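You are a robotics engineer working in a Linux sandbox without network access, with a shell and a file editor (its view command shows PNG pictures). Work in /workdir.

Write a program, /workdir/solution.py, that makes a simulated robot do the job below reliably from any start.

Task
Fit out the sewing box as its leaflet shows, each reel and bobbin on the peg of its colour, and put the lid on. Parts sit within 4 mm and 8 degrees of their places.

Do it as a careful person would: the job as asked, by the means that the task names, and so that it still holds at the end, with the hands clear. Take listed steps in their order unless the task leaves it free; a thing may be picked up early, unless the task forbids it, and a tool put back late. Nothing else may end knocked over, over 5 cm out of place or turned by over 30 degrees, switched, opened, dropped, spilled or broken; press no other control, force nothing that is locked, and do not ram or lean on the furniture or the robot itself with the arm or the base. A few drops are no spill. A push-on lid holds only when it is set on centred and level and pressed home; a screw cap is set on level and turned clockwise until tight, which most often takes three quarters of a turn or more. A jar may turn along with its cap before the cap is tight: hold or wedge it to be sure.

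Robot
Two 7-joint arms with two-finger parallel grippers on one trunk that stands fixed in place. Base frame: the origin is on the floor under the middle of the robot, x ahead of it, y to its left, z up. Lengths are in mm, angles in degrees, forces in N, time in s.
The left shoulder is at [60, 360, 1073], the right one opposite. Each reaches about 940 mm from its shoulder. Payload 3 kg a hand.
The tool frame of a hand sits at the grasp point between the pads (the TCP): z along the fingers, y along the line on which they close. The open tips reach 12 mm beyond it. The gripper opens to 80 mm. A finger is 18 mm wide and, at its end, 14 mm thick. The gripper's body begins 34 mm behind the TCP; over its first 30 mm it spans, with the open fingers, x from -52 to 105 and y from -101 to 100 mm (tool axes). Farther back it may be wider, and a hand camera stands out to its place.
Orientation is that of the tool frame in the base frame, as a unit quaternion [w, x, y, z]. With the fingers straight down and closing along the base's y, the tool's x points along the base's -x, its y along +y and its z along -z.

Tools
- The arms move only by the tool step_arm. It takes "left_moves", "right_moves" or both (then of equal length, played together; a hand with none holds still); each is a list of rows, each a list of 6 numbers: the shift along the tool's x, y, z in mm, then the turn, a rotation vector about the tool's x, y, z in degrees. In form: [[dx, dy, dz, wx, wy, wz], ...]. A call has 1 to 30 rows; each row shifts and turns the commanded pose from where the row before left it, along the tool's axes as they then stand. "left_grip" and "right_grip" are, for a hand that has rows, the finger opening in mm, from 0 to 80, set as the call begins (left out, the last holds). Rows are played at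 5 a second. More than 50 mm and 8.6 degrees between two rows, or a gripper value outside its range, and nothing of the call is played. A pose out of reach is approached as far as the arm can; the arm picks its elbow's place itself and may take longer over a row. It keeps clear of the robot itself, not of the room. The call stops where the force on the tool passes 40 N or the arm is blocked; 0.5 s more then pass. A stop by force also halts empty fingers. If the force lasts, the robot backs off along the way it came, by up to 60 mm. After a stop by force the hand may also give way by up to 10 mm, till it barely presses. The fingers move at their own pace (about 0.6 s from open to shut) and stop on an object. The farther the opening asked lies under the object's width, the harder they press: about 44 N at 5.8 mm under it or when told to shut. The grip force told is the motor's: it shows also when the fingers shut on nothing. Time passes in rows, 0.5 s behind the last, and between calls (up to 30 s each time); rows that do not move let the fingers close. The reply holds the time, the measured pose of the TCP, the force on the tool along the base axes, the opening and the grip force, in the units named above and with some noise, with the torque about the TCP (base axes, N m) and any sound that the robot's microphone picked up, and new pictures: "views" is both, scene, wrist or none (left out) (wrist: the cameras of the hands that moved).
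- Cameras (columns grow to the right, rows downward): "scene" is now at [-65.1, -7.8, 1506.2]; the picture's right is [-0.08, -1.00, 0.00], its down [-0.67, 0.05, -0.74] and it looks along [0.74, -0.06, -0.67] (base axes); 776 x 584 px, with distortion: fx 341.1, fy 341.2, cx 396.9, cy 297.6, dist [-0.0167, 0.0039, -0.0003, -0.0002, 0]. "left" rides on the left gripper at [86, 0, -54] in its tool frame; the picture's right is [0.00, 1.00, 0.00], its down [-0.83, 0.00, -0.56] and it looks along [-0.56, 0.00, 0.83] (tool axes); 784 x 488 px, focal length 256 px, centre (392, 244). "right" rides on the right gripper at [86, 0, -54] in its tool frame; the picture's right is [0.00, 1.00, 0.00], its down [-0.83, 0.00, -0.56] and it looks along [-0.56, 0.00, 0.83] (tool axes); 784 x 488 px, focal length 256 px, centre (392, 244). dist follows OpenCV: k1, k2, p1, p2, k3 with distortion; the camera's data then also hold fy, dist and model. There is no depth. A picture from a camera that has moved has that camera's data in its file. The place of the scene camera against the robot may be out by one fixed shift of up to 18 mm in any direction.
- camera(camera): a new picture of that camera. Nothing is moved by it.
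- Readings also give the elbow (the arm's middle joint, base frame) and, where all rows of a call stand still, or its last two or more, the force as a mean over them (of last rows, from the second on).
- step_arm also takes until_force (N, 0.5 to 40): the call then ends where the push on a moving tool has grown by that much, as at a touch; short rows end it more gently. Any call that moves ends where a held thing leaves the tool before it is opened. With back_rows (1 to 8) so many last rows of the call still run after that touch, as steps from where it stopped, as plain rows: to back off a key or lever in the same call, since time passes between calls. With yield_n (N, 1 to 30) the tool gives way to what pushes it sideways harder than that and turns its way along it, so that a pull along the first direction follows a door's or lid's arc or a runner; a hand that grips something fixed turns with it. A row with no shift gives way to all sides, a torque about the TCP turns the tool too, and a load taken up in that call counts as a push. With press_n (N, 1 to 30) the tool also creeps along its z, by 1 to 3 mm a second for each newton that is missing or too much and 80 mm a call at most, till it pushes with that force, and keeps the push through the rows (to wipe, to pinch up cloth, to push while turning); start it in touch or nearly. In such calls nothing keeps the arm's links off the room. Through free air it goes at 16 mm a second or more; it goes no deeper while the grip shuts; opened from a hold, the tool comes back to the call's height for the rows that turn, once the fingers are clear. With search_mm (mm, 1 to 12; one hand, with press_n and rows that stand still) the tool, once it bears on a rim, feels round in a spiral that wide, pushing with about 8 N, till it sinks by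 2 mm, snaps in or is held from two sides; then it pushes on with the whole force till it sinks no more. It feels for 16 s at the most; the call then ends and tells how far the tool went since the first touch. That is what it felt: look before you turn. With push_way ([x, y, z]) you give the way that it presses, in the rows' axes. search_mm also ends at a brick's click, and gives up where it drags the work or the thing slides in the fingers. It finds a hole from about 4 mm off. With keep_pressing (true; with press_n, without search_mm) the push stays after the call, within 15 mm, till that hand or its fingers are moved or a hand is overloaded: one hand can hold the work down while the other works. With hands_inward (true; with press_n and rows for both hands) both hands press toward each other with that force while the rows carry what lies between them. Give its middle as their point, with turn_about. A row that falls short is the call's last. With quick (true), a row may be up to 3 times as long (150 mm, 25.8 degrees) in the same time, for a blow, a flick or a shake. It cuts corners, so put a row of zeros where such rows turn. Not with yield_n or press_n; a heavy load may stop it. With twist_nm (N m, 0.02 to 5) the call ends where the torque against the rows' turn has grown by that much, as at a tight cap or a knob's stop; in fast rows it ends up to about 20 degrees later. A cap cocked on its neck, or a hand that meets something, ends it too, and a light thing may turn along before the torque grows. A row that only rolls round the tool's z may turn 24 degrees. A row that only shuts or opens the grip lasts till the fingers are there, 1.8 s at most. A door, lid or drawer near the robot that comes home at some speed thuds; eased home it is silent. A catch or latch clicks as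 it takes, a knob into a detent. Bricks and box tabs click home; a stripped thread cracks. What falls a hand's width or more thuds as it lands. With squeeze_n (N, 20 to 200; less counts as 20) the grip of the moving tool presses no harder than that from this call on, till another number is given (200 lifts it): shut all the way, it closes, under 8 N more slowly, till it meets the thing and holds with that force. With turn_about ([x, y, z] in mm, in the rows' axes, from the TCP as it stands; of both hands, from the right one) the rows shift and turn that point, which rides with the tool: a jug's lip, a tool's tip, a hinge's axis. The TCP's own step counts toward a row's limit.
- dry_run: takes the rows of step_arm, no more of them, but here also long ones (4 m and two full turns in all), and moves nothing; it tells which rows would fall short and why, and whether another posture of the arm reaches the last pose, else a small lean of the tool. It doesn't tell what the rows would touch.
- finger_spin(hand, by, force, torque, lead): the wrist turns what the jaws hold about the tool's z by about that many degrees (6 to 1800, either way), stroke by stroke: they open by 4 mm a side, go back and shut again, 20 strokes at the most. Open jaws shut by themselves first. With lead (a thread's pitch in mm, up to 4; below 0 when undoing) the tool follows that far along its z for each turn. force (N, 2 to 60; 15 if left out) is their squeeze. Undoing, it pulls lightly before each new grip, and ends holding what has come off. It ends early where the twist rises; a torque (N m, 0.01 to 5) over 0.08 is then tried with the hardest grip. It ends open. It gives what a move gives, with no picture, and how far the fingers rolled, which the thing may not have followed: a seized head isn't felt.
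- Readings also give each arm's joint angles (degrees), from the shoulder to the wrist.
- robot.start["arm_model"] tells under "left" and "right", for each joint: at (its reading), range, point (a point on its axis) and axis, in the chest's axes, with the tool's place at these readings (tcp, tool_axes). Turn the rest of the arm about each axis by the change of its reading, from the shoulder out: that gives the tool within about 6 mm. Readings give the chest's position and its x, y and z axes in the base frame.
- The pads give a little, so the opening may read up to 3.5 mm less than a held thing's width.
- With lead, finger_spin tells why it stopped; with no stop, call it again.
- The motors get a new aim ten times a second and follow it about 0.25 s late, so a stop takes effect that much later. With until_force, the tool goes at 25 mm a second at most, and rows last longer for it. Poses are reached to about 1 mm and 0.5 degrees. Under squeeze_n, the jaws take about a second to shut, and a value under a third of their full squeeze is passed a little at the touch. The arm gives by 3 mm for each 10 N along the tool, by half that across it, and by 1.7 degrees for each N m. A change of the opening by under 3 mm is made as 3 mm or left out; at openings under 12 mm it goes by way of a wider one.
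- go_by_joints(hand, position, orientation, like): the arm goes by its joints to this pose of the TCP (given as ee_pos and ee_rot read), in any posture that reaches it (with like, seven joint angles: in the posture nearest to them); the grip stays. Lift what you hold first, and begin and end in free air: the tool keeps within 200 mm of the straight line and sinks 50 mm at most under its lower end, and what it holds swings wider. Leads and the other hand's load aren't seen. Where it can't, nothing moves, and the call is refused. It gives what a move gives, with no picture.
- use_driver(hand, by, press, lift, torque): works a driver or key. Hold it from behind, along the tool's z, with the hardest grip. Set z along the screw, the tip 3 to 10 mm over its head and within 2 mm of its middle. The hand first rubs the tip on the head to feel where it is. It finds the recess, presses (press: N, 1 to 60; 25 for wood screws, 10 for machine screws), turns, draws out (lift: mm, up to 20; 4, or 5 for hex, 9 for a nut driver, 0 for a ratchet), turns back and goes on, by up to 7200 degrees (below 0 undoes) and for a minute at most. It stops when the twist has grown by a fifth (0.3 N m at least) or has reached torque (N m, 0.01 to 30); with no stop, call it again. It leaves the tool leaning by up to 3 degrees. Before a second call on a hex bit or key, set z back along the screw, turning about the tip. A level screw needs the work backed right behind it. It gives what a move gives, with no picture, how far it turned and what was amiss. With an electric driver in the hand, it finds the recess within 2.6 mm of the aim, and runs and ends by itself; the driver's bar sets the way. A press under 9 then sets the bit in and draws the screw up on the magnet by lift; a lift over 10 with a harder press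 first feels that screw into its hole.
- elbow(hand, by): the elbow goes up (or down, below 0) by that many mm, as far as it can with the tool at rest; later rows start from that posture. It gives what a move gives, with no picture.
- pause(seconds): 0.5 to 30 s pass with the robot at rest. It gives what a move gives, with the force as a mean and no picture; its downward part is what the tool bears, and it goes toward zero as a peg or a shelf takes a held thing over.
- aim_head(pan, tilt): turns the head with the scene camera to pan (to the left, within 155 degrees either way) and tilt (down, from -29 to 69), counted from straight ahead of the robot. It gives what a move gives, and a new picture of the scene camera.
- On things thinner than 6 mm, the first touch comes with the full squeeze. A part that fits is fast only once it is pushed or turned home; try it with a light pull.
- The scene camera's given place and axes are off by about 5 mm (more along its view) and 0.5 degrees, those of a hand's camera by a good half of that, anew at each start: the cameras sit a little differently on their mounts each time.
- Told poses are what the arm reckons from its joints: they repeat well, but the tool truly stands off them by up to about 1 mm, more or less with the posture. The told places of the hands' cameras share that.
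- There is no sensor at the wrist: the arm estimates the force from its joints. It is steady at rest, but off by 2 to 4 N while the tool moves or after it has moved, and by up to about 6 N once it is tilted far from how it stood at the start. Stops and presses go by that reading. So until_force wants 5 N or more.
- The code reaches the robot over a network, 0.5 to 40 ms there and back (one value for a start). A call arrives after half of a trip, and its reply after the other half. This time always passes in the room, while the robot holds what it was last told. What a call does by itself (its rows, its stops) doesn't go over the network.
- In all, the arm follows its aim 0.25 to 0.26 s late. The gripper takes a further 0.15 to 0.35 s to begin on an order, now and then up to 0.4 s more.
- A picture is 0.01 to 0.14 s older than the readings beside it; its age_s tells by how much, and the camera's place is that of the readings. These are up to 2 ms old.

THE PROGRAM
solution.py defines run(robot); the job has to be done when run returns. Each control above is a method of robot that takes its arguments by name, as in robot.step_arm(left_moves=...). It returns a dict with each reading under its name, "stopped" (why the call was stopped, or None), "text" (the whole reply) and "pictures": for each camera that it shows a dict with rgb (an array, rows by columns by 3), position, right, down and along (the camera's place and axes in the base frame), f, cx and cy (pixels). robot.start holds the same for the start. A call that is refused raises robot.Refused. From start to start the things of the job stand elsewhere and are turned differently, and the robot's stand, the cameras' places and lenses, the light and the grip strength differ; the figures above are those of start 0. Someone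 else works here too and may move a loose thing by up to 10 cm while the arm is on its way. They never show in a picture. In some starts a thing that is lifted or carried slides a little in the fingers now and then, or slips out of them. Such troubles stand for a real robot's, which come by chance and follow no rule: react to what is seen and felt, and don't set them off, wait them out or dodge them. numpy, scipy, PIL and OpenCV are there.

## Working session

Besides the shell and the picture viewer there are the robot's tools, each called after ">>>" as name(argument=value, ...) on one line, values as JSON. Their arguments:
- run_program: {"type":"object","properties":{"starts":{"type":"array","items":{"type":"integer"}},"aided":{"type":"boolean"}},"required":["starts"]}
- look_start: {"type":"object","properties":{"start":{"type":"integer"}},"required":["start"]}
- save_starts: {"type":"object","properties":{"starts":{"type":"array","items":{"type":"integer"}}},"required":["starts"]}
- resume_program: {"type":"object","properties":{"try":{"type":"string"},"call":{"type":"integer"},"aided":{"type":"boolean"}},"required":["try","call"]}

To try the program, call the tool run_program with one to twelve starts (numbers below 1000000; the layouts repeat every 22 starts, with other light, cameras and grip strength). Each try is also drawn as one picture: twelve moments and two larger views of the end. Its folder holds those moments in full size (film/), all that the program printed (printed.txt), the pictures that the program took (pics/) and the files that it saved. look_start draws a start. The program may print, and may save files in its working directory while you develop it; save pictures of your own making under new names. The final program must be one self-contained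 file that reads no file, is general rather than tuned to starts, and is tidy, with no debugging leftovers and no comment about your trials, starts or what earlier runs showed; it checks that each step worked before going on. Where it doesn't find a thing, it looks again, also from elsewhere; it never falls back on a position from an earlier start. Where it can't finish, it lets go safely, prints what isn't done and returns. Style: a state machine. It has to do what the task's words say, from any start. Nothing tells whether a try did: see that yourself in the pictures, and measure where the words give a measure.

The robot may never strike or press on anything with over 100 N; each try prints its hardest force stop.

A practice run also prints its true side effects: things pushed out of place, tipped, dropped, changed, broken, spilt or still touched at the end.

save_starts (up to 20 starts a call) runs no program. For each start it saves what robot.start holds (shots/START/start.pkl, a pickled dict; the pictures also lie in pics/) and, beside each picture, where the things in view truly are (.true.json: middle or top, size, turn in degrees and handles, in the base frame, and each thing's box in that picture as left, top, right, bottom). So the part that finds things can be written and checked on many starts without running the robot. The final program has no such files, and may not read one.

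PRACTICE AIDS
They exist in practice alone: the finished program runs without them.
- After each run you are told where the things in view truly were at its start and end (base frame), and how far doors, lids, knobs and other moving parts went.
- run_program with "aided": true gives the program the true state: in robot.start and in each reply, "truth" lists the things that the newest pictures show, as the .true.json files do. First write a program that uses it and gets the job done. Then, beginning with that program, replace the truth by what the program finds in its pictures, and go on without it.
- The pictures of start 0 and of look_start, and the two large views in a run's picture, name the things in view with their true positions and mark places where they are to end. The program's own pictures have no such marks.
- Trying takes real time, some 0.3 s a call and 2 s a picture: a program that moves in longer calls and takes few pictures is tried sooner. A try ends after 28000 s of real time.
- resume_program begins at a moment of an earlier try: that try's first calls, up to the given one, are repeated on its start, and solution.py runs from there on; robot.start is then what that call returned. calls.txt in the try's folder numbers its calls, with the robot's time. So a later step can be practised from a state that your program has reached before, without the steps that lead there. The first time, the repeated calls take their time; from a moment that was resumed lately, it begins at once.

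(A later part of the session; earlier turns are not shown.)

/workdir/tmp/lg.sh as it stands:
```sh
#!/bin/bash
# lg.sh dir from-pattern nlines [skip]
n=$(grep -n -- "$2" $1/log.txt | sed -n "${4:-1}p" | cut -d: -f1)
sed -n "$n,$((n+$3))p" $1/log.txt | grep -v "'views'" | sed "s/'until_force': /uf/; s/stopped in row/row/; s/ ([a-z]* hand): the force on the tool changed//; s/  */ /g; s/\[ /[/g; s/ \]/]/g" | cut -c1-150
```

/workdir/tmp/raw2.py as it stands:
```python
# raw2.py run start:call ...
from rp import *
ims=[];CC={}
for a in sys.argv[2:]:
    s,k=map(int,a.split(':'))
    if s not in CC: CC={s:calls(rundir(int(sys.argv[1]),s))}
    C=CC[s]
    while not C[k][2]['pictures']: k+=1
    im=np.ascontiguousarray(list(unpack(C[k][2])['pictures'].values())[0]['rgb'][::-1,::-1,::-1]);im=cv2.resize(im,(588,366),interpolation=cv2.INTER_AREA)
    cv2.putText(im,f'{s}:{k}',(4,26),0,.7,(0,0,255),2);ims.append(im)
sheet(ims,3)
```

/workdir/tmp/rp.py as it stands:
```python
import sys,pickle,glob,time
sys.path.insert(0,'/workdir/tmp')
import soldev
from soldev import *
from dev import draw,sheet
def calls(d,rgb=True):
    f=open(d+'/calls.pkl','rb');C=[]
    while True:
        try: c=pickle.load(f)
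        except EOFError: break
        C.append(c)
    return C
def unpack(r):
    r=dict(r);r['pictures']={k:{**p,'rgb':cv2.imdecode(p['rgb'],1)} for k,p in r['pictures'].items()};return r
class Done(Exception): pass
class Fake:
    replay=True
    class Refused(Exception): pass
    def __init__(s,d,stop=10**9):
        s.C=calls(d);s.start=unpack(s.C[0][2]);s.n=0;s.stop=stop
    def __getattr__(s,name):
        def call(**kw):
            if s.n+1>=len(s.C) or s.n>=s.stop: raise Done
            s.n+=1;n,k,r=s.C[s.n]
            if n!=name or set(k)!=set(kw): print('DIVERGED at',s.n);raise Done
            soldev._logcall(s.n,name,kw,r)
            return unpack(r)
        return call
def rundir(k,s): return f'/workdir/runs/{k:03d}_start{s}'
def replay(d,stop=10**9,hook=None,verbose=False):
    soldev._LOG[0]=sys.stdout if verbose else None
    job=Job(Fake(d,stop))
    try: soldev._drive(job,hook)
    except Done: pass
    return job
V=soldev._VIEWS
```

View /workdir/tmp/a.png

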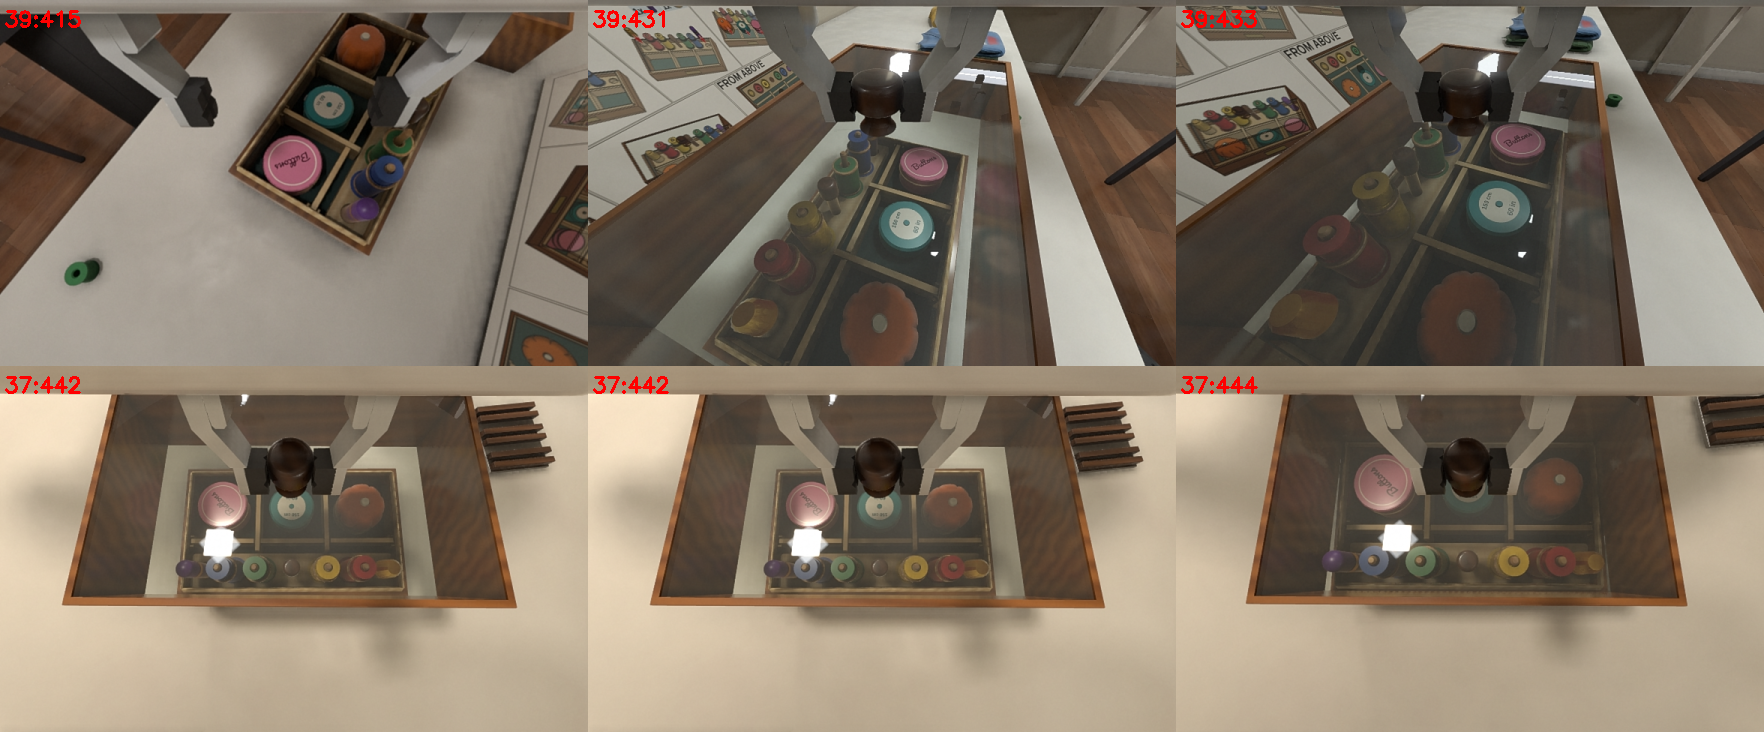

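```bash
cd /workdir/tmp; for r in 016_start39 016_start37 016_start44 015_start24 015_start26; do ./lg.sh ../runs/$r "STATE approach pincushion" 1 | tail -1; ./lg.sh ../runs/$r "STATE insert pincushion" 8 | grep "#"; done; ./lg.sh ../runs/016_start38 "STATE insert rack" 24 | grep -v "#.*80.0";  ./lg.sh ../runs/016_start40 "STATE align rack" 24
```

```text
 plan right cost 4.8 fall 14.9 pick [150. -15.] 695 place [159.64 -15.] 693 hold [0. 0. 28.] open 63 to box
 #366 r 2 t789 [739.6, 67.6, 806.6] F [0.0, 0.1, -1.8] o 44.9 
 #367 r 10 {uf7} t791 [739.1, 68.1, 793.7] F [1.1, -0.2, -3.1] o 44.9 
 #368 r 3 {uf7} t792 [738.9, 67.6, 791.0] F [1.3, 0.2, -2.6] o 44.9 
 #369 r 6 {'right_grip': 63.0} t795 [739.3, 67.3, 790.3] F [1.1, 0.2, -2.1] o 62.8 
 #370 r 7 t797 [739.4, 67.8, 820.2] F [-1.4, 0.4, -1.2] o 62.8 
 #371 r 3 {'right_grip': 80.0} t798 [739.7, 67.8, 865.1] F [-0.5, -0.1, -2.1] o 79.6 
 plan right cost 4.2 fall 14.4 pick [160. -10.] 695 place [79.49 -10.] 695 hold [0. 0. 28.] open 63 to box
 #374 r 2 t785 [739.7, -32.9, 806.2] F [0.5, -1.3, 0.7] o 44.6 
 #375 r 10 {uf7} t788 [739.7, -33.6, 793.3] F [0.5, 0.3, 2.0] o 44.6 
 #376 r 3 {uf7} t789 [739.4, -33.5, 789.2] F [0.8, -0.2, 2.2] o 44.6 
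 #377 r 6 {'right_grip': 63.0} t791 [739.5, -33.5, 789.5] F [1.4, -0.8, 2.7] o 62.5 
 #378 r 7 t794 [739.2, -33.0, 818.8] F [0.9, -0.7, -0.8] o 62.6 
 #379 r 3 {'right_grip': 80.0} t795 [739.2, -33.4, 864.1] F [0.3, 0.3, -0.3] o 79.6 
 plan right cost 5.5 fall 15.7 pick [170. -25.] 695 place [149.17 -25.] 691 hold [0. 0. 28.] open 63 to box
 #376 r 2 t811 [736.0, 67.5, 806.4] F [-1.5, -0.1, -0.7] o 44.4 
 #377 r 10 {uf7} t814 [736.2, 67.0, 794.0] F [-1.3, -0.5, 0.0] o 44.4 
 #378 r 2 {uf7} t815 [736.3, 66.9, 791.8] F [-1.1, -0.9, 0.4] o 44.4 
 #379 r 6 {'right_grip': 63.0} t817 [735.8, 67.8, 791.7] F [-0.8, -0.8, 1.4] o 63.3 
 #380 r 8 t819 [736.4, 67.2, 821.8] F [-1.6, 0.6, 0.9] o 63.3 
 #381 r 3 {'right_grip': 80.0} t821 [736.1, 67.8, 867.1] F [-0.4, -0.6, 1.9] o 80.1 
 plan right cost 4.4 fall 14.4 pick [20. 10.] 675 place [70.44 10.] 693 hold [0. 0. 28.] open 63 to box
 #398 r 3 t753 [735.7, 67.0, 806.3] F [1.0, -0.9, -0.1] o 44.0 
 #399 r 10 {uf7} t755 [736.3, 67.6, 793.2] F [0.1, 0.0, 0.2] o 44.0 
 #400 r 3 {uf7} t756 [736.3, 67.2, 789.9] F [-0.4, -0.2, -0.4] o 44.0 
 #401 r 6 {'right_grip': 63.0} t758 [736.4, 67.2, 789.9] F [-0.4, -0.3, -0.1] o 63.2 
 #402 r 8 t761 [736.5, 67.4, 820.3] F [0.0, -1.3, -0.3] o 63.2 
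 #403 r 3 {'right_grip': 80.0} t762 [736.2, 67.2, 865.1] F [0.4, -0.3, -0.4] o 79.9 
 plan right cost 6.9 fall 13.0 pick [170. -35.] 699 place [149.57 -35.] 684 hold [0. 0. 31.] open 63 to box
 #367 r 2 t721 [738.1, 67.8, 808.9] F [2.6, 0.6, 2.6] o 44.6 
 #368 r 10 {uf7} t724 [739.1, 67.6, 795.5] F [1.9, -0.8, 3.1] o 44.6 
 #369 r 3 {uf7} t725 [739.3, 67.4, 790.8] F [1.8, 2.3, 1.8] o 44.6 
 #370 r 6 {'right_grip': 63.0} t727 [739.3, 67.3, 790.8] F [1.8, 2.3, 2.2] o 62.4 
 #371 r 7 t729 [739.1, 67.1, 820.6] F [2.6, 1.0, 2.6] o 62.4 
 #372 r 3 {'right_grip': 80.0} t730 [739.1, 66.8, 866.3] F [3.0, 0.9, 1.6] o 79.9 
STATE insert rack
 #115 r 2 t223 [816.4, -8.6, 831.5] F [0.2, -0.6, -1.9] o 15.1 
 #116 r 10 {uf7} t225 [816.8, -10.3, 818.8] F [-1.3, -2.1, -0.1] o 15.1 
 #117 r 9 {uf7} t227 [817.0, -9.5, 812.3] F [-0.2, 0.6, -2.3] o 15.1 STOP row 6 
 #118 r 2 t228 [816.7, -8.3, 815.5] F [-0.1, 0.9, -2.2] o 15.1 
 #119 r 2 t229 [816.9, -7.6, 816.6] F [0.2, -1.5, -1.5] o 15.1 
 #120 r 8 {uf7} t231 [816.8, -7.1, 805.8] F [0.3, 0.6, -1.6] o 15.1 
 #121 r 4 {uf7} t232 [817.1, -6.8, 801.9] F [3.1, 2.7, 0.3] o 15.1 
STATE release rack
 #122 r 6 {'right_grip': 26.0} t235 [817.1, -6.6, 801.7] F [0.6, -0.2, -1.7] o 26.0 
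 #123 r 8 t237 [816.6, -6.8, 831.0] F [0.0, 1.5, -0.6] o 26.0 
STATE check rack
 fit box [125] sup 0.54 at [774.22 -8.24 741.57] d [2.08 0.48 1.17] [0. 0. 0.81]
 fit rack [125] sup 0.89 at [818.23 -5.68 748.18] d [0.02 1.64 -1.39] [0.25 -0.05 1.26]
STATE search_again rack
 fit box [129, 127, 131] sup 0.76 at [774.68 -6.95 741.57] d [0.46 1.29 0.] [0. 0. 0.81]
 fit box [129, 131, 127] sup 0.81 at [774.88 -6.97 740.89] d [0.2 -0.01 -0.68] [0. 0. -0.01]
STATE align rack
 #111 r 2 {uf10} t213 [806.9, -8.0, 867.2] F [0.9, 0.2, -0.2] o 15.2 
 fit rack [112] sup 0.77 at [807.02 -8.49 813.7] d [0.44 0.16 -0.29] [0.17 -0.31 -0.13]
 fit box [112] sup 0.71 at [764.34 -7.73 739.69] d [2.03 1.73 0.13] [0. 0. -0.68]
 #113 r 5 {uf10} t216 [808.4, -7.7, 834.0] F [0.4, 0.4, -1.3] o 15.2 
 fit rack [114] sup 0.79 at [808.43 -7.76 780.51] d [0.43 0.17 -0.38] [0.17 -0.3 -0.03]
 fit box [112, 114] sup 0.61 at [764.34 -7.77 739.93] d [-0. -0.04 0.23] [0. 0. -0.01]
STATE insert rack
 #115 r 2 t218 [808.5, -7.7, 831.8] F [0.2, 1.1, -0.7] o 15.2 
 #116 r 10 {uf7} t220 [808.5, -8.4, 818.7] F [0.6, -1.5, -0.2] o 15.2 
 #117 r 9 {uf7} t222 [808.9, -8.2, 816.4] F [1.3, -0.1, -0.7] o 15.2 STOP row 4 
 #118 r 2 t223 [807.6, -7.0, 819.0] F [1.3, 0.1, -1.6] o 15.2 
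 #119 r 2 t224 [808.8, -6.0, 819.5] F [0.9, -0.1, -1.7] o 15.2 
 #120 r 8 {uf7} t225 [808.7, -6.6, 817.2] F [0.6, -0.4, 0.3] o 15.2 STOP row 6 
 #121 r 2 t226 [808.7, -6.6, 819.4] F [1.1, -0.1, -1.2] o 15.2 
 #122 r 2 t227 [808.8, -7.3, 820.7] F [1.1, 0.1, -1.4] o 15.2 
 #123 r 8 {uf7} t229 [808.4, -8.1, 816.1] F [0.9, 1.0, -1.2] o 15.2 STOP row 7 
 #124 r 2 t230 [808.5, -8.0, 820.0] F [0.9, 2.1, -1.4] o 15.2 
 #125 r 2 t231 [807.5, -6.3, 819.6] F [1.3, 1.6, -0.3] o 15.2 
 #126 r 8 {uf7} t233 [807.8, -6.7, 817.2] F [2.0, 1.2, 1.0] o 15.2 STOP row 6 
 #127 r 2 t234 [807.9, -6.8, 819.9] F [1.5, 0.8, -0.8] o 15.2 
 #128 r 2 t234 [808.9, -7.8, 819.9] F [0.9, 0.7, -1.3] o 15.2 
 #129 r 8 {uf7} t237 [809.8, -8.7, 814.4] F [1.5, 0.0, -1.2] o 15.2 STOP row 8 
```

```bash
cd /workdir/tmp; ./lg.sh ../runs/016_start40 "STATE release rack" 16 | grep fit; ./lg.sh ../runs/016_start25 "STATE grasp second" 32; awk '/STATE align red reel/,/STATE accept red reel/' ../runs/016_start25/log.txt | grep -v "sup 0.[0-3]" | cut -c1-130 | head -24
```

```text
 fit box [153] sup 0.43 at [767.27 -6.21 741.92] d [0.99 -1.04 1.98] [0. 0. 0.62]
 fit rack [153] sup 0.85 at [812.68 -2.66 749.25] d [1.44 2.07 -0.67] [-0.1 -0.04 1.43]
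 fit box [157, 155, 159] sup 0.74 at [768.83 -4.91 741.92] d [1.56 1.3 0.] [0. 0. 1.58]
 fit box [157, 159, 155] sup 0.80 at [769.15 -4.55 741.32] d [0.32 0.36 -0.59] [0. 0. -0.01]
STATE grasp second short divider
 #86 l 6 {'squeeze_n': 200, 'left_grip': 0.0} t167 [606.1, 288.6, 766.4] F [-1.0, 0.3, -0.2] o 4.4 
 fit second short divider [87] sup 0.91 at [605.39 278.66 744.49] d [0.11 0.01 0.] [0. 0. -0.04]
 fit second short divider [87] sup 0.91 at [605.4 278.76 744.45] d [0.01 0.1 -0.03] [0.3 -0.04 -0.01]
STATE carry second short divider
 #88 l 5 t170 [605.9, 288.3, 781.3] F [-0.3, 1.1, -0.1] o 4.4 
 #89 l 2 t171 [605.6, 288.4, 785.4] F [0.1, 1.0, 0.9] o 4.4 
 #90 l 25 t176 [740.2, -46.4, 837.3] F [-0.1, 0.7, -0.3] o 4.4 
STATE align second short divider
 #91 l 2 {uf10} t177 [740.1, -46.4, 836.9] F [-0.4, 0.4, -0.6] o 4.4 
 fit second short divider [92] sup 0.95 at [750.1 -46.24 815.11] d [0.01 0.04 0.01] [0.01 0.08 0.07]
 fit box [92] sup 0.79 at [770.18 -8.7 740.62] d [0.98 -0.21 0.3] [0. 0. -0.26]
 #93 l 5 {uf10} t180 [740.6, -46.8, 803.1] F [0.1, 1.6, 0.2] o 4.4 
 fit second short divider [94] sup 0.93 at [750.59 -46.87 782.35] d [0.21 -0.01 1.04] [-0.03 -0.24 -0.02]
 fit box [92, 94] sup 0.67 at [769.41 -8.75 740.59] d [-0.76 -0.06 -0.03] [0. 0. 0.27]
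STATE insert second short divider
 #95 l 2 t182 [740.0, -46.8, 799.5] F [-0.7, 1.0, -0.2] o 4.4 
 #96 l 10 {uf7} t184 [739.4, -47.4, 786.3] F [-0.5, -1.0, 0.7] o 4.4 
 #97 l 9 {uf7} t186 [740.1, -47.4, 780.3] F [-0.6, 0.5, -0.2] o 4.4 STOP row 6 
 #98 l 2 t187 [740.2, -47.1, 783.9] F [-0.6, 0.7, -0.8] o 4.4 
 #99 l 2 t188 [740.0, -46.6, 783.8] F [-0.9, -1.3, -0.5] o 4.4 
 #100 l 8 {uf7} t190 [740.6, -47.3, 777.4] F [-0.5, 1.4, 0.2] o 4.4 STOP row 8 
 #101 l 2 t191 [740.5, -47.4, 780.6] F [-0.3, 1.1, -0.1] o 4.4 
 #102 l 2 t192 [739.3, -47.0, 780.3] F [-0.4, 0.9, 0.2] o 4.4 
 #103 l 8 {uf7} t194 [739.2, -47.4, 777.0] F [-1.1, 0.6, 0.9] o 4.4 STOP row 6 
 #104 l 2 t194 [739.1, -47.4, 779.4] F [-0.6, 0.8, -0.5] o 4.4 
 #105 l 2 t195 [739.6, -46.3, 779.5] F [-0.5, -1.3, -0.5] o 4.4 
 #106 l 8 {uf7} t197 [740.4, -46.5, 777.8] F [-0.5, 0.5, 0.6] o 4.4 STOP row 6 
 #107 l 2 t198 [739.7, -46.3, 779.8] F [0.3, 0.3, -0.8] o 4.4 
 #108 l 2 t199 [738.9, -47.1, 780.3] F [-0.5, 2.2, -0.2] o 4.4 
STATE align red reel
  #218 r 2 {'until_force': 10} t396 [809.5, 54.5, 892.6] F [0.3, 0.0, -3.4] o 22.6  
  #219 r 1 {'views': 'wrist'} t397 [809.5, 54.4, 892.5] F [0.3, -0.1, -3.4] o 22.6  
    fit red reel [219] sup 0.77 at [807.    49.88 844.56] d [-0.25 -1.22 -4.6 ] [-1.11  0.42  0.01]
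    fit red reel [219] sup 0.55 at [805.33  47.   846.74] d [ 0.13 -0.57 -3.11] [-0.49  0.03  0.06]
    fit red reel [219] sup 0.44 at [803.72  44.42 846.81] d [ 0.5   0.29 -4.22] [ 0.58 -0.49  0.05]
    fit rack [219] sup 0.82 at [809.31  -8.74 749.37] d [-0.05  0.22 -0.46] [ 0.    0.   -0.09]
  #220 r 4 {'until_force': 10} t400 [808.5, 54.1, 870.5] F [1.6, -0.1, -2.0] o 22.6  
  #221 r 1 {'views': 'wrist'} t401 [808.6, 54.1, 870.6] F [1.5, -0.1, -2.0] o 22.6  
    fit red reel [221] sup 0.82 at [811.    58.56 821.83] d [ 0.19 -0.17 -5.57] [ 0.05 -0.2  -0.  ]
    fit red reel [221] sup 0.44 at [808.92  54.74 825.22] d [ 0.17 -0.42 -1.82] [-0.39 -0.    0.  ]
    fit red reel [221] sup 0.52 at [807.07  51.75 824.17] d [ 0.38  0.17 -3.  ] [ 0.29 -0.28 -0.  ]
    fit red reel [221] sup 0.45 at [805.2   48.48 823.71] d [ 0.55  0.45 -4.07] [ 0.69 -0.52 -0.01]
    fit rack [219, 221] sup 0.80 at [809.15  -8.87 749.37] d [-0.16 -0.13  0.01] [0.   0.   0.07]
STATE insert red reel
  #222 r 3  t403 [809.9, 56.8, 867.8] F [1.5, 0.0, -1.2] o 22.6  
  #223 r 10 {'until_force': 7} t405 [810.3, 57.1, 854.2] F [1.5, 0.7, -0.4] o 22.6  
  #224 r 18 {'until_force': 7} t410 [810.4, 56.7, 813.2] F [0.6, -0.9, 0.7] o 22.6 STOP stopped in row 18 (right hand): the force 
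STATE release red reel
  #225 r 6 {'right_grip': 34.0} t412 [810.4, 56.7, 813.2] F [0.6, 0.3, 0.6] o 33.7  
  #226 r 8  t415 [810.6, 56.5, 843.1] F [2.7, 0.4, 0.1] o 33.7  
  #227 r 3 {'right_grip': 80.0} t416 [811.3, 57.2, 888.1] F [0.8, 0.7, -2.1] o 79.9  
STATE check red reel
  #228 r 1 {'views': 'wrist'} t417 [811.4, 57.2, 888.3] F [0.9, 0.8, -2.0] o 79.9  
```

```bash
cd /workdir/tmp; ./lg.sh ../runs/016_start40 "STATE align rack" 28 2;  python raw2.py 16 40:112 40:114 40:134 40:136 40:153 25:94 25:114 25:116 38:125
```

```text
STATE align rack
 #132 r 5 {uf10} t241 [808.7, -7.9, 868.3] F [0.5, 0.2, -1.9] o 15.2 
 fit rack [133] sup 0.71 at [810.59 -4.14 815.43] d [2.32 4.41 -0.06] [5.41 -3.21 0.97]
 fit box [133] sup 0.71 at [766.32 -5.67 740.15] d [1.98 2.1 0.22] [0. 0. 1.4]
 #134 r 5 {uf10} t244 [811.4, -3.8, 834.2] F [1.4, 1.6, -0.5] o 15.2 
 fit rack [135] sup 0.80 at [810.17 -4.53 780.82] d [1.97 4.49 -0.43] [5.76 -2.84 1.31]
 fit box [133, 135] sup 0.60 at [766.28 -5.17 739.93] d [-0.04 0.5 -0.22] [0. 0. 0.05]
STATE insert rack
 #136 r 2 t246 [811.6, -2.4, 831.6] F [1.0, 1.1, -1.1] o 15.2 
 #137 r 10 {uf7} t249 [811.5, -4.4, 819.7] F [-0.1, -3.1, 1.4] o 15.2 
 #138 r 9 {uf7} t250 [811.9, -4.5, 815.8] F [-0.1, -2.2, 0.7] o 15.2 STOP row 4 
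 #139 r 2 t251 [811.4, -3.3, 818.6] F [-0.1, -1.1, 0.2] o 15.2 
 #140 r 2 t252 [811.6, -1.5, 819.2] F [0.7, -0.9, 1.0] o 15.2 
 #141 r 8 {uf7} t254 [811.6, -2.0, 816.3] F [1.0, -0.6, 1.5] o 15.2 STOP row 6 
 #142 r 2 t254 [811.2, -0.6, 819.6] F [0.2, 0.5, 0.1] o 15.2 
 #143 r 2 t255 [811.2, -3.7, 819.6] F [0.8, 1.0, -0.3] o 15.2 
 #144 r 8 {uf7} t257 [811.0, -2.5, 810.5] F [2.7, 1.0, 2.3] o 15.2 
 #145 r 5 {uf7} t259 [811.3, -1.6, 803.7] F [1.8, 3.1, 5.6] o 15.2 
 #146 r 2 t260 [811.1, -1.6, 805.1] F [1.7, 1.5, 0.2] o 15.2 
 #147 r 2 t261 [811.0, -1.6, 805.6] F [2.1, 1.6, 0.4] o 15.2 
 #148 r 5 {uf7} t262 [811.0, -1.7, 803.5] F [1.9, 3.6, 4.1] o 15.2 
 #149 r 2 {uf7} t263 [811.2, -1.7, 803.4] F [2.7, 3.4, 6.5] o 15.2 
STATE release rack
 #150 r 6 {'right_grip': 26.0} t266 [811.2, -1.7, 803.4] F [1.5, 0.8, 1.5] o 26.4 
 #151 r 8 t268 [810.8, -2.5, 831.2] F [0.8, -0.2, -0.3] o 26.4 
 #152 r 3 {'right_grip': 80.0} t269 [810.6, -3.2, 874.1] F [2.3, 1.2, 0.0] o 79.4 
STATE check rack
```

View /workdir/tmp/a.png

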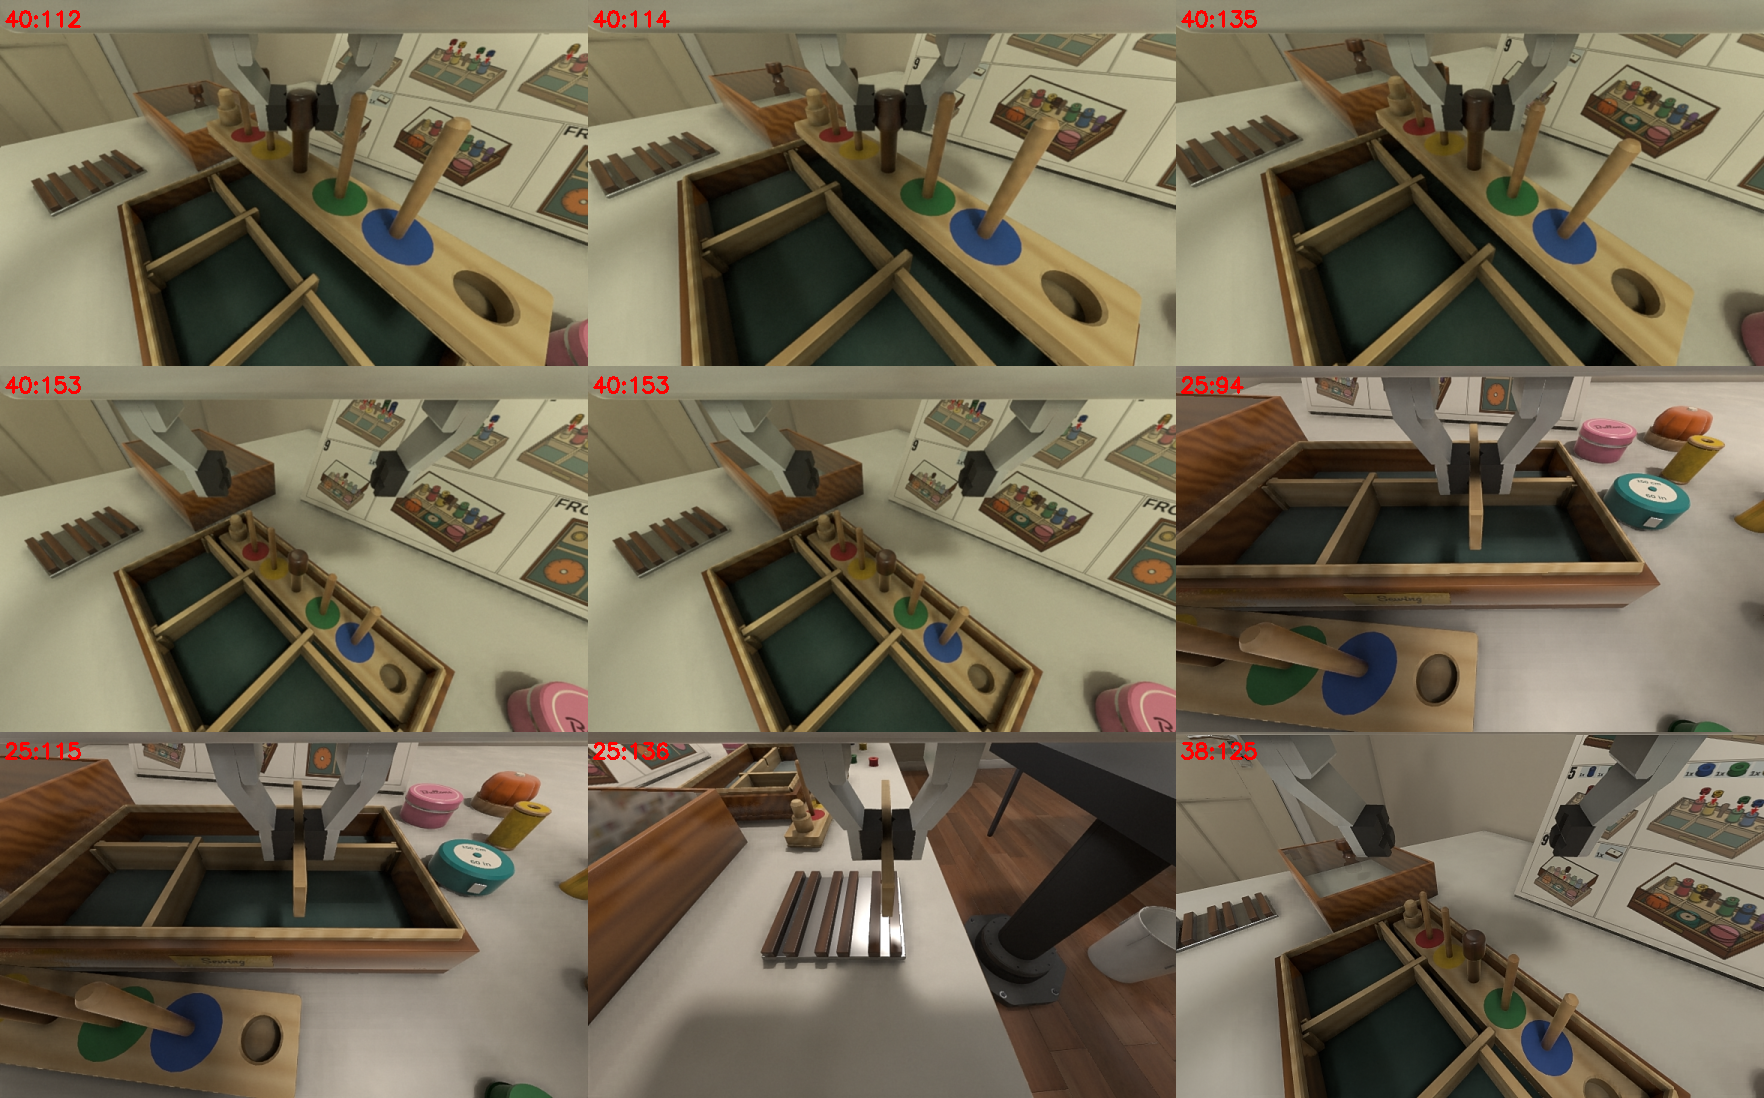

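```bash
cd /workdir; wc -l src/*.py; cat src/p0_head.py src/p1_geometry.py src/p2_models.py
```

```text
   20 src/p0_head.py
  112 src/p1_geometry.py
  155 src/p2_models.py
  175 src/p3_vision.py
  158 src/p4_finding.py
  149 src/p5_arm.py
  163 src/p6_planning.py
  478 src/p7_job.py
 1410 total
"""Fits out the sewing box as its leaflet shows and puts the lid on.

Every thing is modelled as a few coloured convex solids. The hand cameras find the things by
colour and fit the outlines of these solids to the pictures; the same solids tell which grips
keep the hand clear. A state machine takes the parts in the leaflet's order.
Lengths are in mm, angles in degrees, poses are 4 x 4 matrices in the base frame.
"""
import collections
import contextlib
import copy
import dataclasses
import functools
import itertools

import cv2
import numpy as np
from scipy import ndimage
from scipy.spatial import ConvexHull
from scipy.spatial.transform import Rotation


# ---------------------------------------------------------------- poses and solids

def pose(x=0.0, y=0.0, z=0.0, yaw=0.0):
    return screw([x, y, z, 0, 0, yaw])


def screw(motion, pivot=(0, 0, 0)):
    """The pose that turns by motion[3:] about the pivot and then shifts by motion[:3]."""
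    T = np.eye(4)
    T[:3, :3] = Rotation.from_rotvec(np.array(motion[3:], float), degrees=True).as_matrix()
    T[:3, 3] = np.add(motion[:3], pivot) - T[:3, :3] @ pivot
    return T


def apply(T, points):
    return np.asarray(points, float) @ T[:3, :3].T + T[:3, 3]


def inverse(T):
    return np.linalg.inv(T)


def rotation_of(T):
    return Rotation.from_matrix(T[:3, :3]).as_rotvec(degrees=True)


def yaw_of(T):
    return np.degrees(np.arctan2(T[1, 0] - T[0, 1], T[0, 0] + T[1, 1]))


def lean_of(T):
    return np.degrees(np.arccos(np.clip(T[2, 2], -1, 1)))


def wrap(angle):
    return (angle + 180) % 360 - 180


def norm(vectors):
    return np.linalg.norm(vectors, axis=-1)


class Solid:
    """A convex solid of one stuff."""

    def __init__(self, corners, stuff):
        hull = ConvexHull(corners)
        self.stuff, self.corners, self.triangles = stuff, hull.points, hull.simplices
        self.centre = self.corners.mean(0)
        self.radius = norm(self.corners - self.centre).max()
        self.planes, face = np.unique(hull.equations.round(5) + 0.0, axis=0, return_inverse=True)
        face = face.ravel()
        self.edges = np.array([(*np.delete(triangle, k), face[i], face[j])
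                               for i, triangle in enumerate(hull.simplices)
                               for k, j in enumerate(hull.neighbors[i]) if face[i] < face[j]])

    def outline(self, eye):
        """Both ends of the edges that bound the solid as seen from the eye."""
        front = self.planes[:, :3] @ eye + self.planes[:, 3] > 0
        edges = self.edges[front[self.edges[:, 2]] != front[self.edges[:, 3]]]
        return self.corners[edges[:, 0]], self.corners[edges[:, 1]]

    def hit(self, eye, rays):
        """How far the unit rays go till they enter the solid."""
        reach = np.full(len(rays), np.inf)
        aim = self.centre - eye
        near = np.flatnonzero(aim @ aim - (rays @ aim) ** 2 < self.radius ** 2)
        if len(near):
            slope = rays[near] @ self.planes[:, :3].T + 1e-12
            t = -(self.planes[:, :3] @ eye + self.planes[:, 3]) / slope
            enter, leave = np.where(slope < 0, t, -np.inf).max(1), np.where(slope > 0, t, np.inf).min(1)
            reach[near] = np.where((enter < leave) & (enter > 0), enter, np.inf)
        return reach

    def distance(self, points):
        return (points @ self.planes[:, :3].T + self.planes[:, 3]).max(-1)

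    def skin(self, spacing=2.5):
        """Points spread over the surface."""
        points = []
        for a, b, c in self.corners[self.triangles]:
            n = int(max(norm(a - b), norm(b - c), norm(c - a)) / spacing) + 1
            i, j = np.nonzero(np.add.outer(np.arange(n + 1), np.arange(n + 1)) <= n)
            points.append(a + np.outer(i / n, b - a) + np.outer(j / n, c - a))
        return thinned(np.vstack(points), spacing)


def thinned(points, spacing):
    return points[np.unique(np.round(points / spacing), axis=0, return_index=True)[1]]


def block(xs, ys, zs, stuff):
    return Solid(np.array(list(itertools.product(xs, ys, zs)), float), stuff)


def turned(profile, stuff, x=0.0, y=0.0):
    """A solid turned about an upright axis from its (radius, height) profile."""
    angles = np.radians(np.arange(0, 360, 15))
    return Solid(np.vstack([np.c_[x + 1.005 * r * np.cos(angles), y + 1.005 * r * np.sin(angles), np.full(24, z)]
                            for r, z in profile]), stuff)


def drum(radius, low, high, stuff, x=0.0, y=0.0):
    return turned([(radius, low), (radius, high)], stuff, x, y)


def frame(outer, inner, zs, stuff):
    """Four walls between two rectangles, each given by its half sizes."""
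    return [wall for s in (1, -1) for wall in (
        block((s * inner[0], s * outer[0]), (-outer[1], outer[1]), zs, stuff),
        block((-outer[0], outer[0]), (s * inner[1], s * outer[1]), zs, stuff))]


# ---------------------------------------------------------------- what the things look like

# Colours against the white of the table.
STUFF = {
    'table': (0.85, 0.85, 0.85), 'label': (0.92, 0.92, 0.9), 'finger': (0.65, 0.65, 0.66), 'pad': (0.21, 0.21, 0.21),
    'walnut': (0.39, 0.27, 0.18), 'beech': (0.76, 0.63, 0.47), 'felt': (0.33, 0.41, 0.41), 'rail': (0.3, 0.23, 0.18),
    'glass': (0.45, 0.44, 0.41), 'hole': (0.17, 0.13, 0.1), 'socket': (0.3, 0.24, 0.17), 'brass': (0.64, 0.5, 0.2),
    'red': (0.62, 0.21, 0.21), 'yellow': (0.78, 0.65, 0.2), 'green': (0.23, 0.44, 0.29), 'blue': (0.22, 0.33, 0.59),
    'purple': (0.42, 0.28, 0.54), 'orange': (0.75, 0.4, 0.19), 'teal': (0.19, 0.43, 0.44), 'pink': (0.85, 0.5, 0.66),
}
PEGS = {'red': 64.0, 'yellow': 32.0, 'green': -32.0, 'blue': -64.0}
FLOOR, WALL_TOP, LIP_TOP, BOARD, SOCKET = 8.0, 30.0, 35.0, 14.0, 10.0
SLOTS, SLOT_FLOOR = {'long divider': 34.0, 'first short divider': 0.0, 'second short divider': -34.0}, 4.0
INSIDE = (64.0, 113.2)
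CROSS_X, GROOVE_Y, RACK_X, POST_Y = 13.6, 38.2, 44.0, 96.0


def box_solids():
    ribs = [block((CROSS_X + k * 3.1, CROSS_X + k * 6.4), (s * 109, s * 113), (FLOOR, 28), 'beech')
            for s in (1, -1) for k in (1, -1)]
    ribs += [block((-64, -60), (s * GROOVE_Y + k * 3.1, s * GROOVE_Y + k * 6.4), (FLOOR, 28), 'beech')
             for s in (1, -1) for k in (1, -1)]
    return (frame((72, 121.5), INSIDE, (0, WALL_TOP), 'walnut')
            + frame((67.3, 116.4), (63.7, 112.7), (WALL_TOP, LIP_TOP), 'beech')
            + [block((-64, 64), (-113.2, 113.2), (0, FLOOR), 'felt')] + ribs)


def lid_solids():
    return frame((72, 121.5), (67, 116.4), (0, 54), 'walnut') + [
        block((-67, 67), (-116.4, 116.4), (51, 54.05), 'glass'),
        turned([(10, 54), (6, 64)], 'walnut'), turned([(11.5, 64.5), (11.5, 75), (9.5, 77.5)], 'walnut')]


def divider_solids(half, notches, notched, whole):
    def piece(ys, zs):
        return Solid(np.array([(x, np.clip(y, bevel - half, half - bevel), np.clip(z, 1 - bevel, 21 + bevel))
                               for x, y, z, bevel in itertools.product((-2.5, 2.5), ys, zs, (0, 1))]), 'beech')
    ends = [-half, *[n + s * 3.1 for n in notches for s in (-1, 1)], half]
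    return [piece((-half, half), whole)] + [piece(ends[i:i + 2], notched) for i in range(0, len(ends), 2)]


def holder_solids(filled):
    solids = [block((x + s * 2.7, x + s * 10.7), (-38, 38), (2, 11), 'rail') for x in SLOTS.values() for s in (1, -1)]
    if filled:
        solids += [block((x - 2.5, x + 2.5), (-half, half), (SLOT_FLOOR, SLOT_FLOOR + 22), 'beech')
                   for x, half in zip(SLOTS.values(), (112.5, 44, 44))]
    return solids


def rack_solids():
    solids = [block((-18.8, 18.8), (-111.8, 111.8), (1, BOARD), 'beech'), drum(8.5, BOARD, BOARD + 0.1, 'socket', y=-POST_Y),
              drum(9.4, BOARD, 27, 'beech', y=POST_Y), drum(6, 27, 41, 'beech', y=POST_Y),
              drum(4.6, BOARD, 44, 'walnut'), turned([(7.8, 44), (7.8, 57.5), (5.8, 60)], 'walnut')]
    for colour, y in PEGS.items():
        solids += [drum(14.6, BOARD, BOARD + 0.2, colour, y=y), turned([(3, BOARD), (3, 63), (1.8, 66)], 'beech', y=y)]
    return solids


def reel_solids(colour):
    return [turned([(11.5, 0), (12.2, 1), (11.9, 2.5)], 'beech'), drum(11.4, 2.5, 33.5, colour),
            turned([(11.9, 33.5), (12.2, 35), (11.5, 36)], 'beech'),
            drum(10.5, 36, 36.05, colour), drum(5, 36, 36.1, 'beech'), drum(3.6, 36, 36.15, 'hole')]


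def bobbin_solids(colour):
    return [drum(10, 0, 1.3, colour), drum(9.1, 1.3, 10.7, colour), drum(10, 10.7, 12, colour),
            drum(3.4, 12, 12.1, 'hole')]


@functools.cache
def hand_solids(opening):
    """The fingers, the body, the camera and the wrist in the tool frame."""
    solids = []
    for s in (1, -1):
        def prism(stuff, *levels):
            return Solid(np.array([(0.6 + k * half, s * (opening / 2 + y), z)
                                   for half, ys, z in levels for y in ys for k in (1, -1)]), stuff)
        solids += [prism('pad', (10.1, (0.2, 8.2), -5.8), (7.0, (-0.5, 10.0), 10.2)),
                   prism('finger', (10.1, (8.2, 13.2), -5.8), (7.0, (10.0, 14.8), 10.2)),
                   prism('finger', (10.1, (8.2, 13.7), -5.8), (10.9, (17.9, 24.5), -23.6)),
                   prism('finger', (10.9, (11.5, 24.5), -23.6), (9.5, (11.5, 25.0), -42)),
                   block((-9, 9), (s * opening / 2, s * (opening / 2 + 14.5)), (-6, 12), 'body')]
    body = [(s * x, y, z) for s in (1, -1) for y in (-102, 102) for x, z in ((21, -34), (31, -60), (31, -105))]
    camera = [(x, y, z) for y in (-14, 14) for x, z in ((72, -60), (90, -49), (111, -71), (93, -85), (30, -105))]
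    return solids + [Solid(np.array(body, float), 'body'), Solid(np.array(camera, float), 'body'),
                     block((-52, -28), (-16, 16), (-84, -44), 'body'), drum(46, -220, -105, 'body')]


def catalogue():
    shapes = {
        'box': box_solids(), 'lid': lid_solids(), 'rack': rack_solids(), 'holder': holder_solids(True),
        'long divider': divider_solids(112.5, (-GROOVE_Y, GROOVE_Y), (11, 22), (0, 11)),
        'first short divider': divider_solids(44, (-33.5,), (0, 11.5), (11.5, 22)),
        'second short divider': divider_solids(44, (-33.5,), (0, 11.5), (11.5, 22)),
        'needle case': [drum(7.3, 0, 33.4, 'purple'), drum(8, 33.4, 37.3, 'brass'),
                        turned([(7.8, 37.3), (7.9, 50), (6.8, 53), (3.9, 55), (1, 55.7)], 'purple')],
        'thimble': [drum(9.5, 0, 2, 'brass'), turned([(9, 2), (8.6, 14), (7.8, 19), (6.4, 22)], 'brass')],
        'pincushion': [drum(26.5, 0, 9.5, 'beech'),
                       turned([(25.5, 9.5), (26, 17), (24.8, 26), (20.5, 32), (6, 35.5)], 'orange')],
        'tape measure': [turned([(24, 0), (25.6, 2), (25.6, 18), (24, 20)], 'teal'), drum(16, 20, 20.1, 'label'),
                         block((-28, -25), (-4, 4), (6, 14), 'finger')],
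        'button tin': [drum(25.5, 0, 16, 'pink'), turned([(27, 16), (27, 25.5), (25.5, 27)], 'pink')],
    }
    for colour in PEGS:
        shapes[colour + ' reel'], shapes[colour + ' bobbin'] = reel_solids(colour), bobbin_solids(colour)
    return shapes


class Thing:
    def __init__(self, name, solids, at=None):
        self.name, self.solids, self.pose = name, solids, at
        self.round = name.split()[-1] not in ('box', 'lid', 'rack', 'holder', 'divider')
        self.sided = name in ('rack', 'holder')
        telling = {solid.stuff for solid in solids} - {'beech', 'label', 'hole', 'socket', 'finger', 'rail', 'glass'}
        self.marks = telling - {'walnut', 'brass'} or telling or {'beech'}
        corners = np.vstack([solid.corners for solid in solids])
        self.size, self.centre = np.ptp(corners, axis=0), (corners.min(0) + corners.max(0)) / 2

    def at(self, T):
        twin = copy.copy(self)
        twin.pose = T
        return twin

    @property
    def place(self):
        return apply(self.pose, self.centre)

    @property
    def upright(self):
        return lean_of(self.pose) < 12

    def skin(self):
        return thinned(np.vstack([solid.skin() for solid in self.solids]), 2.5)

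    def corners(self):
        return apply(self.pose, np.vstack([solid.corners for solid in self.solids]))

    def squashed(self, share):
        """The thing as it looks when pinched along its y axis to this share of its width."""
        scale = (share ** -0.2, share, 1)
        return Thing(self.name, [Solid(solid.corners * scale, solid.stuff) for solid in self.solids], self.pose)

    def rest(self, turn, level):
        """The pose, centred over the origin, in which the thing lies on this level once turned about its y axis."""
        turned_over = self.at(screw([0, 0, 0, 0, turn, 0]))
        return pose(*-turned_over.place[:2], level - turned_over.corners()[:, 2].min()) @ turned_over.pose

    def freedoms(self, shift, rise=0.0, lean=0.0):
        """How the thing can be out of place, as rows of shift and turn."""
        spin = 0.0 if self.round and abs(self.pose[2, 2]) > 0.97 else min(shift * 60 / self.size.max(), 8)
        rows = np.diag([shift, shift, rise, lean, lean, spin])
        return rows[rows.any(1)]
```

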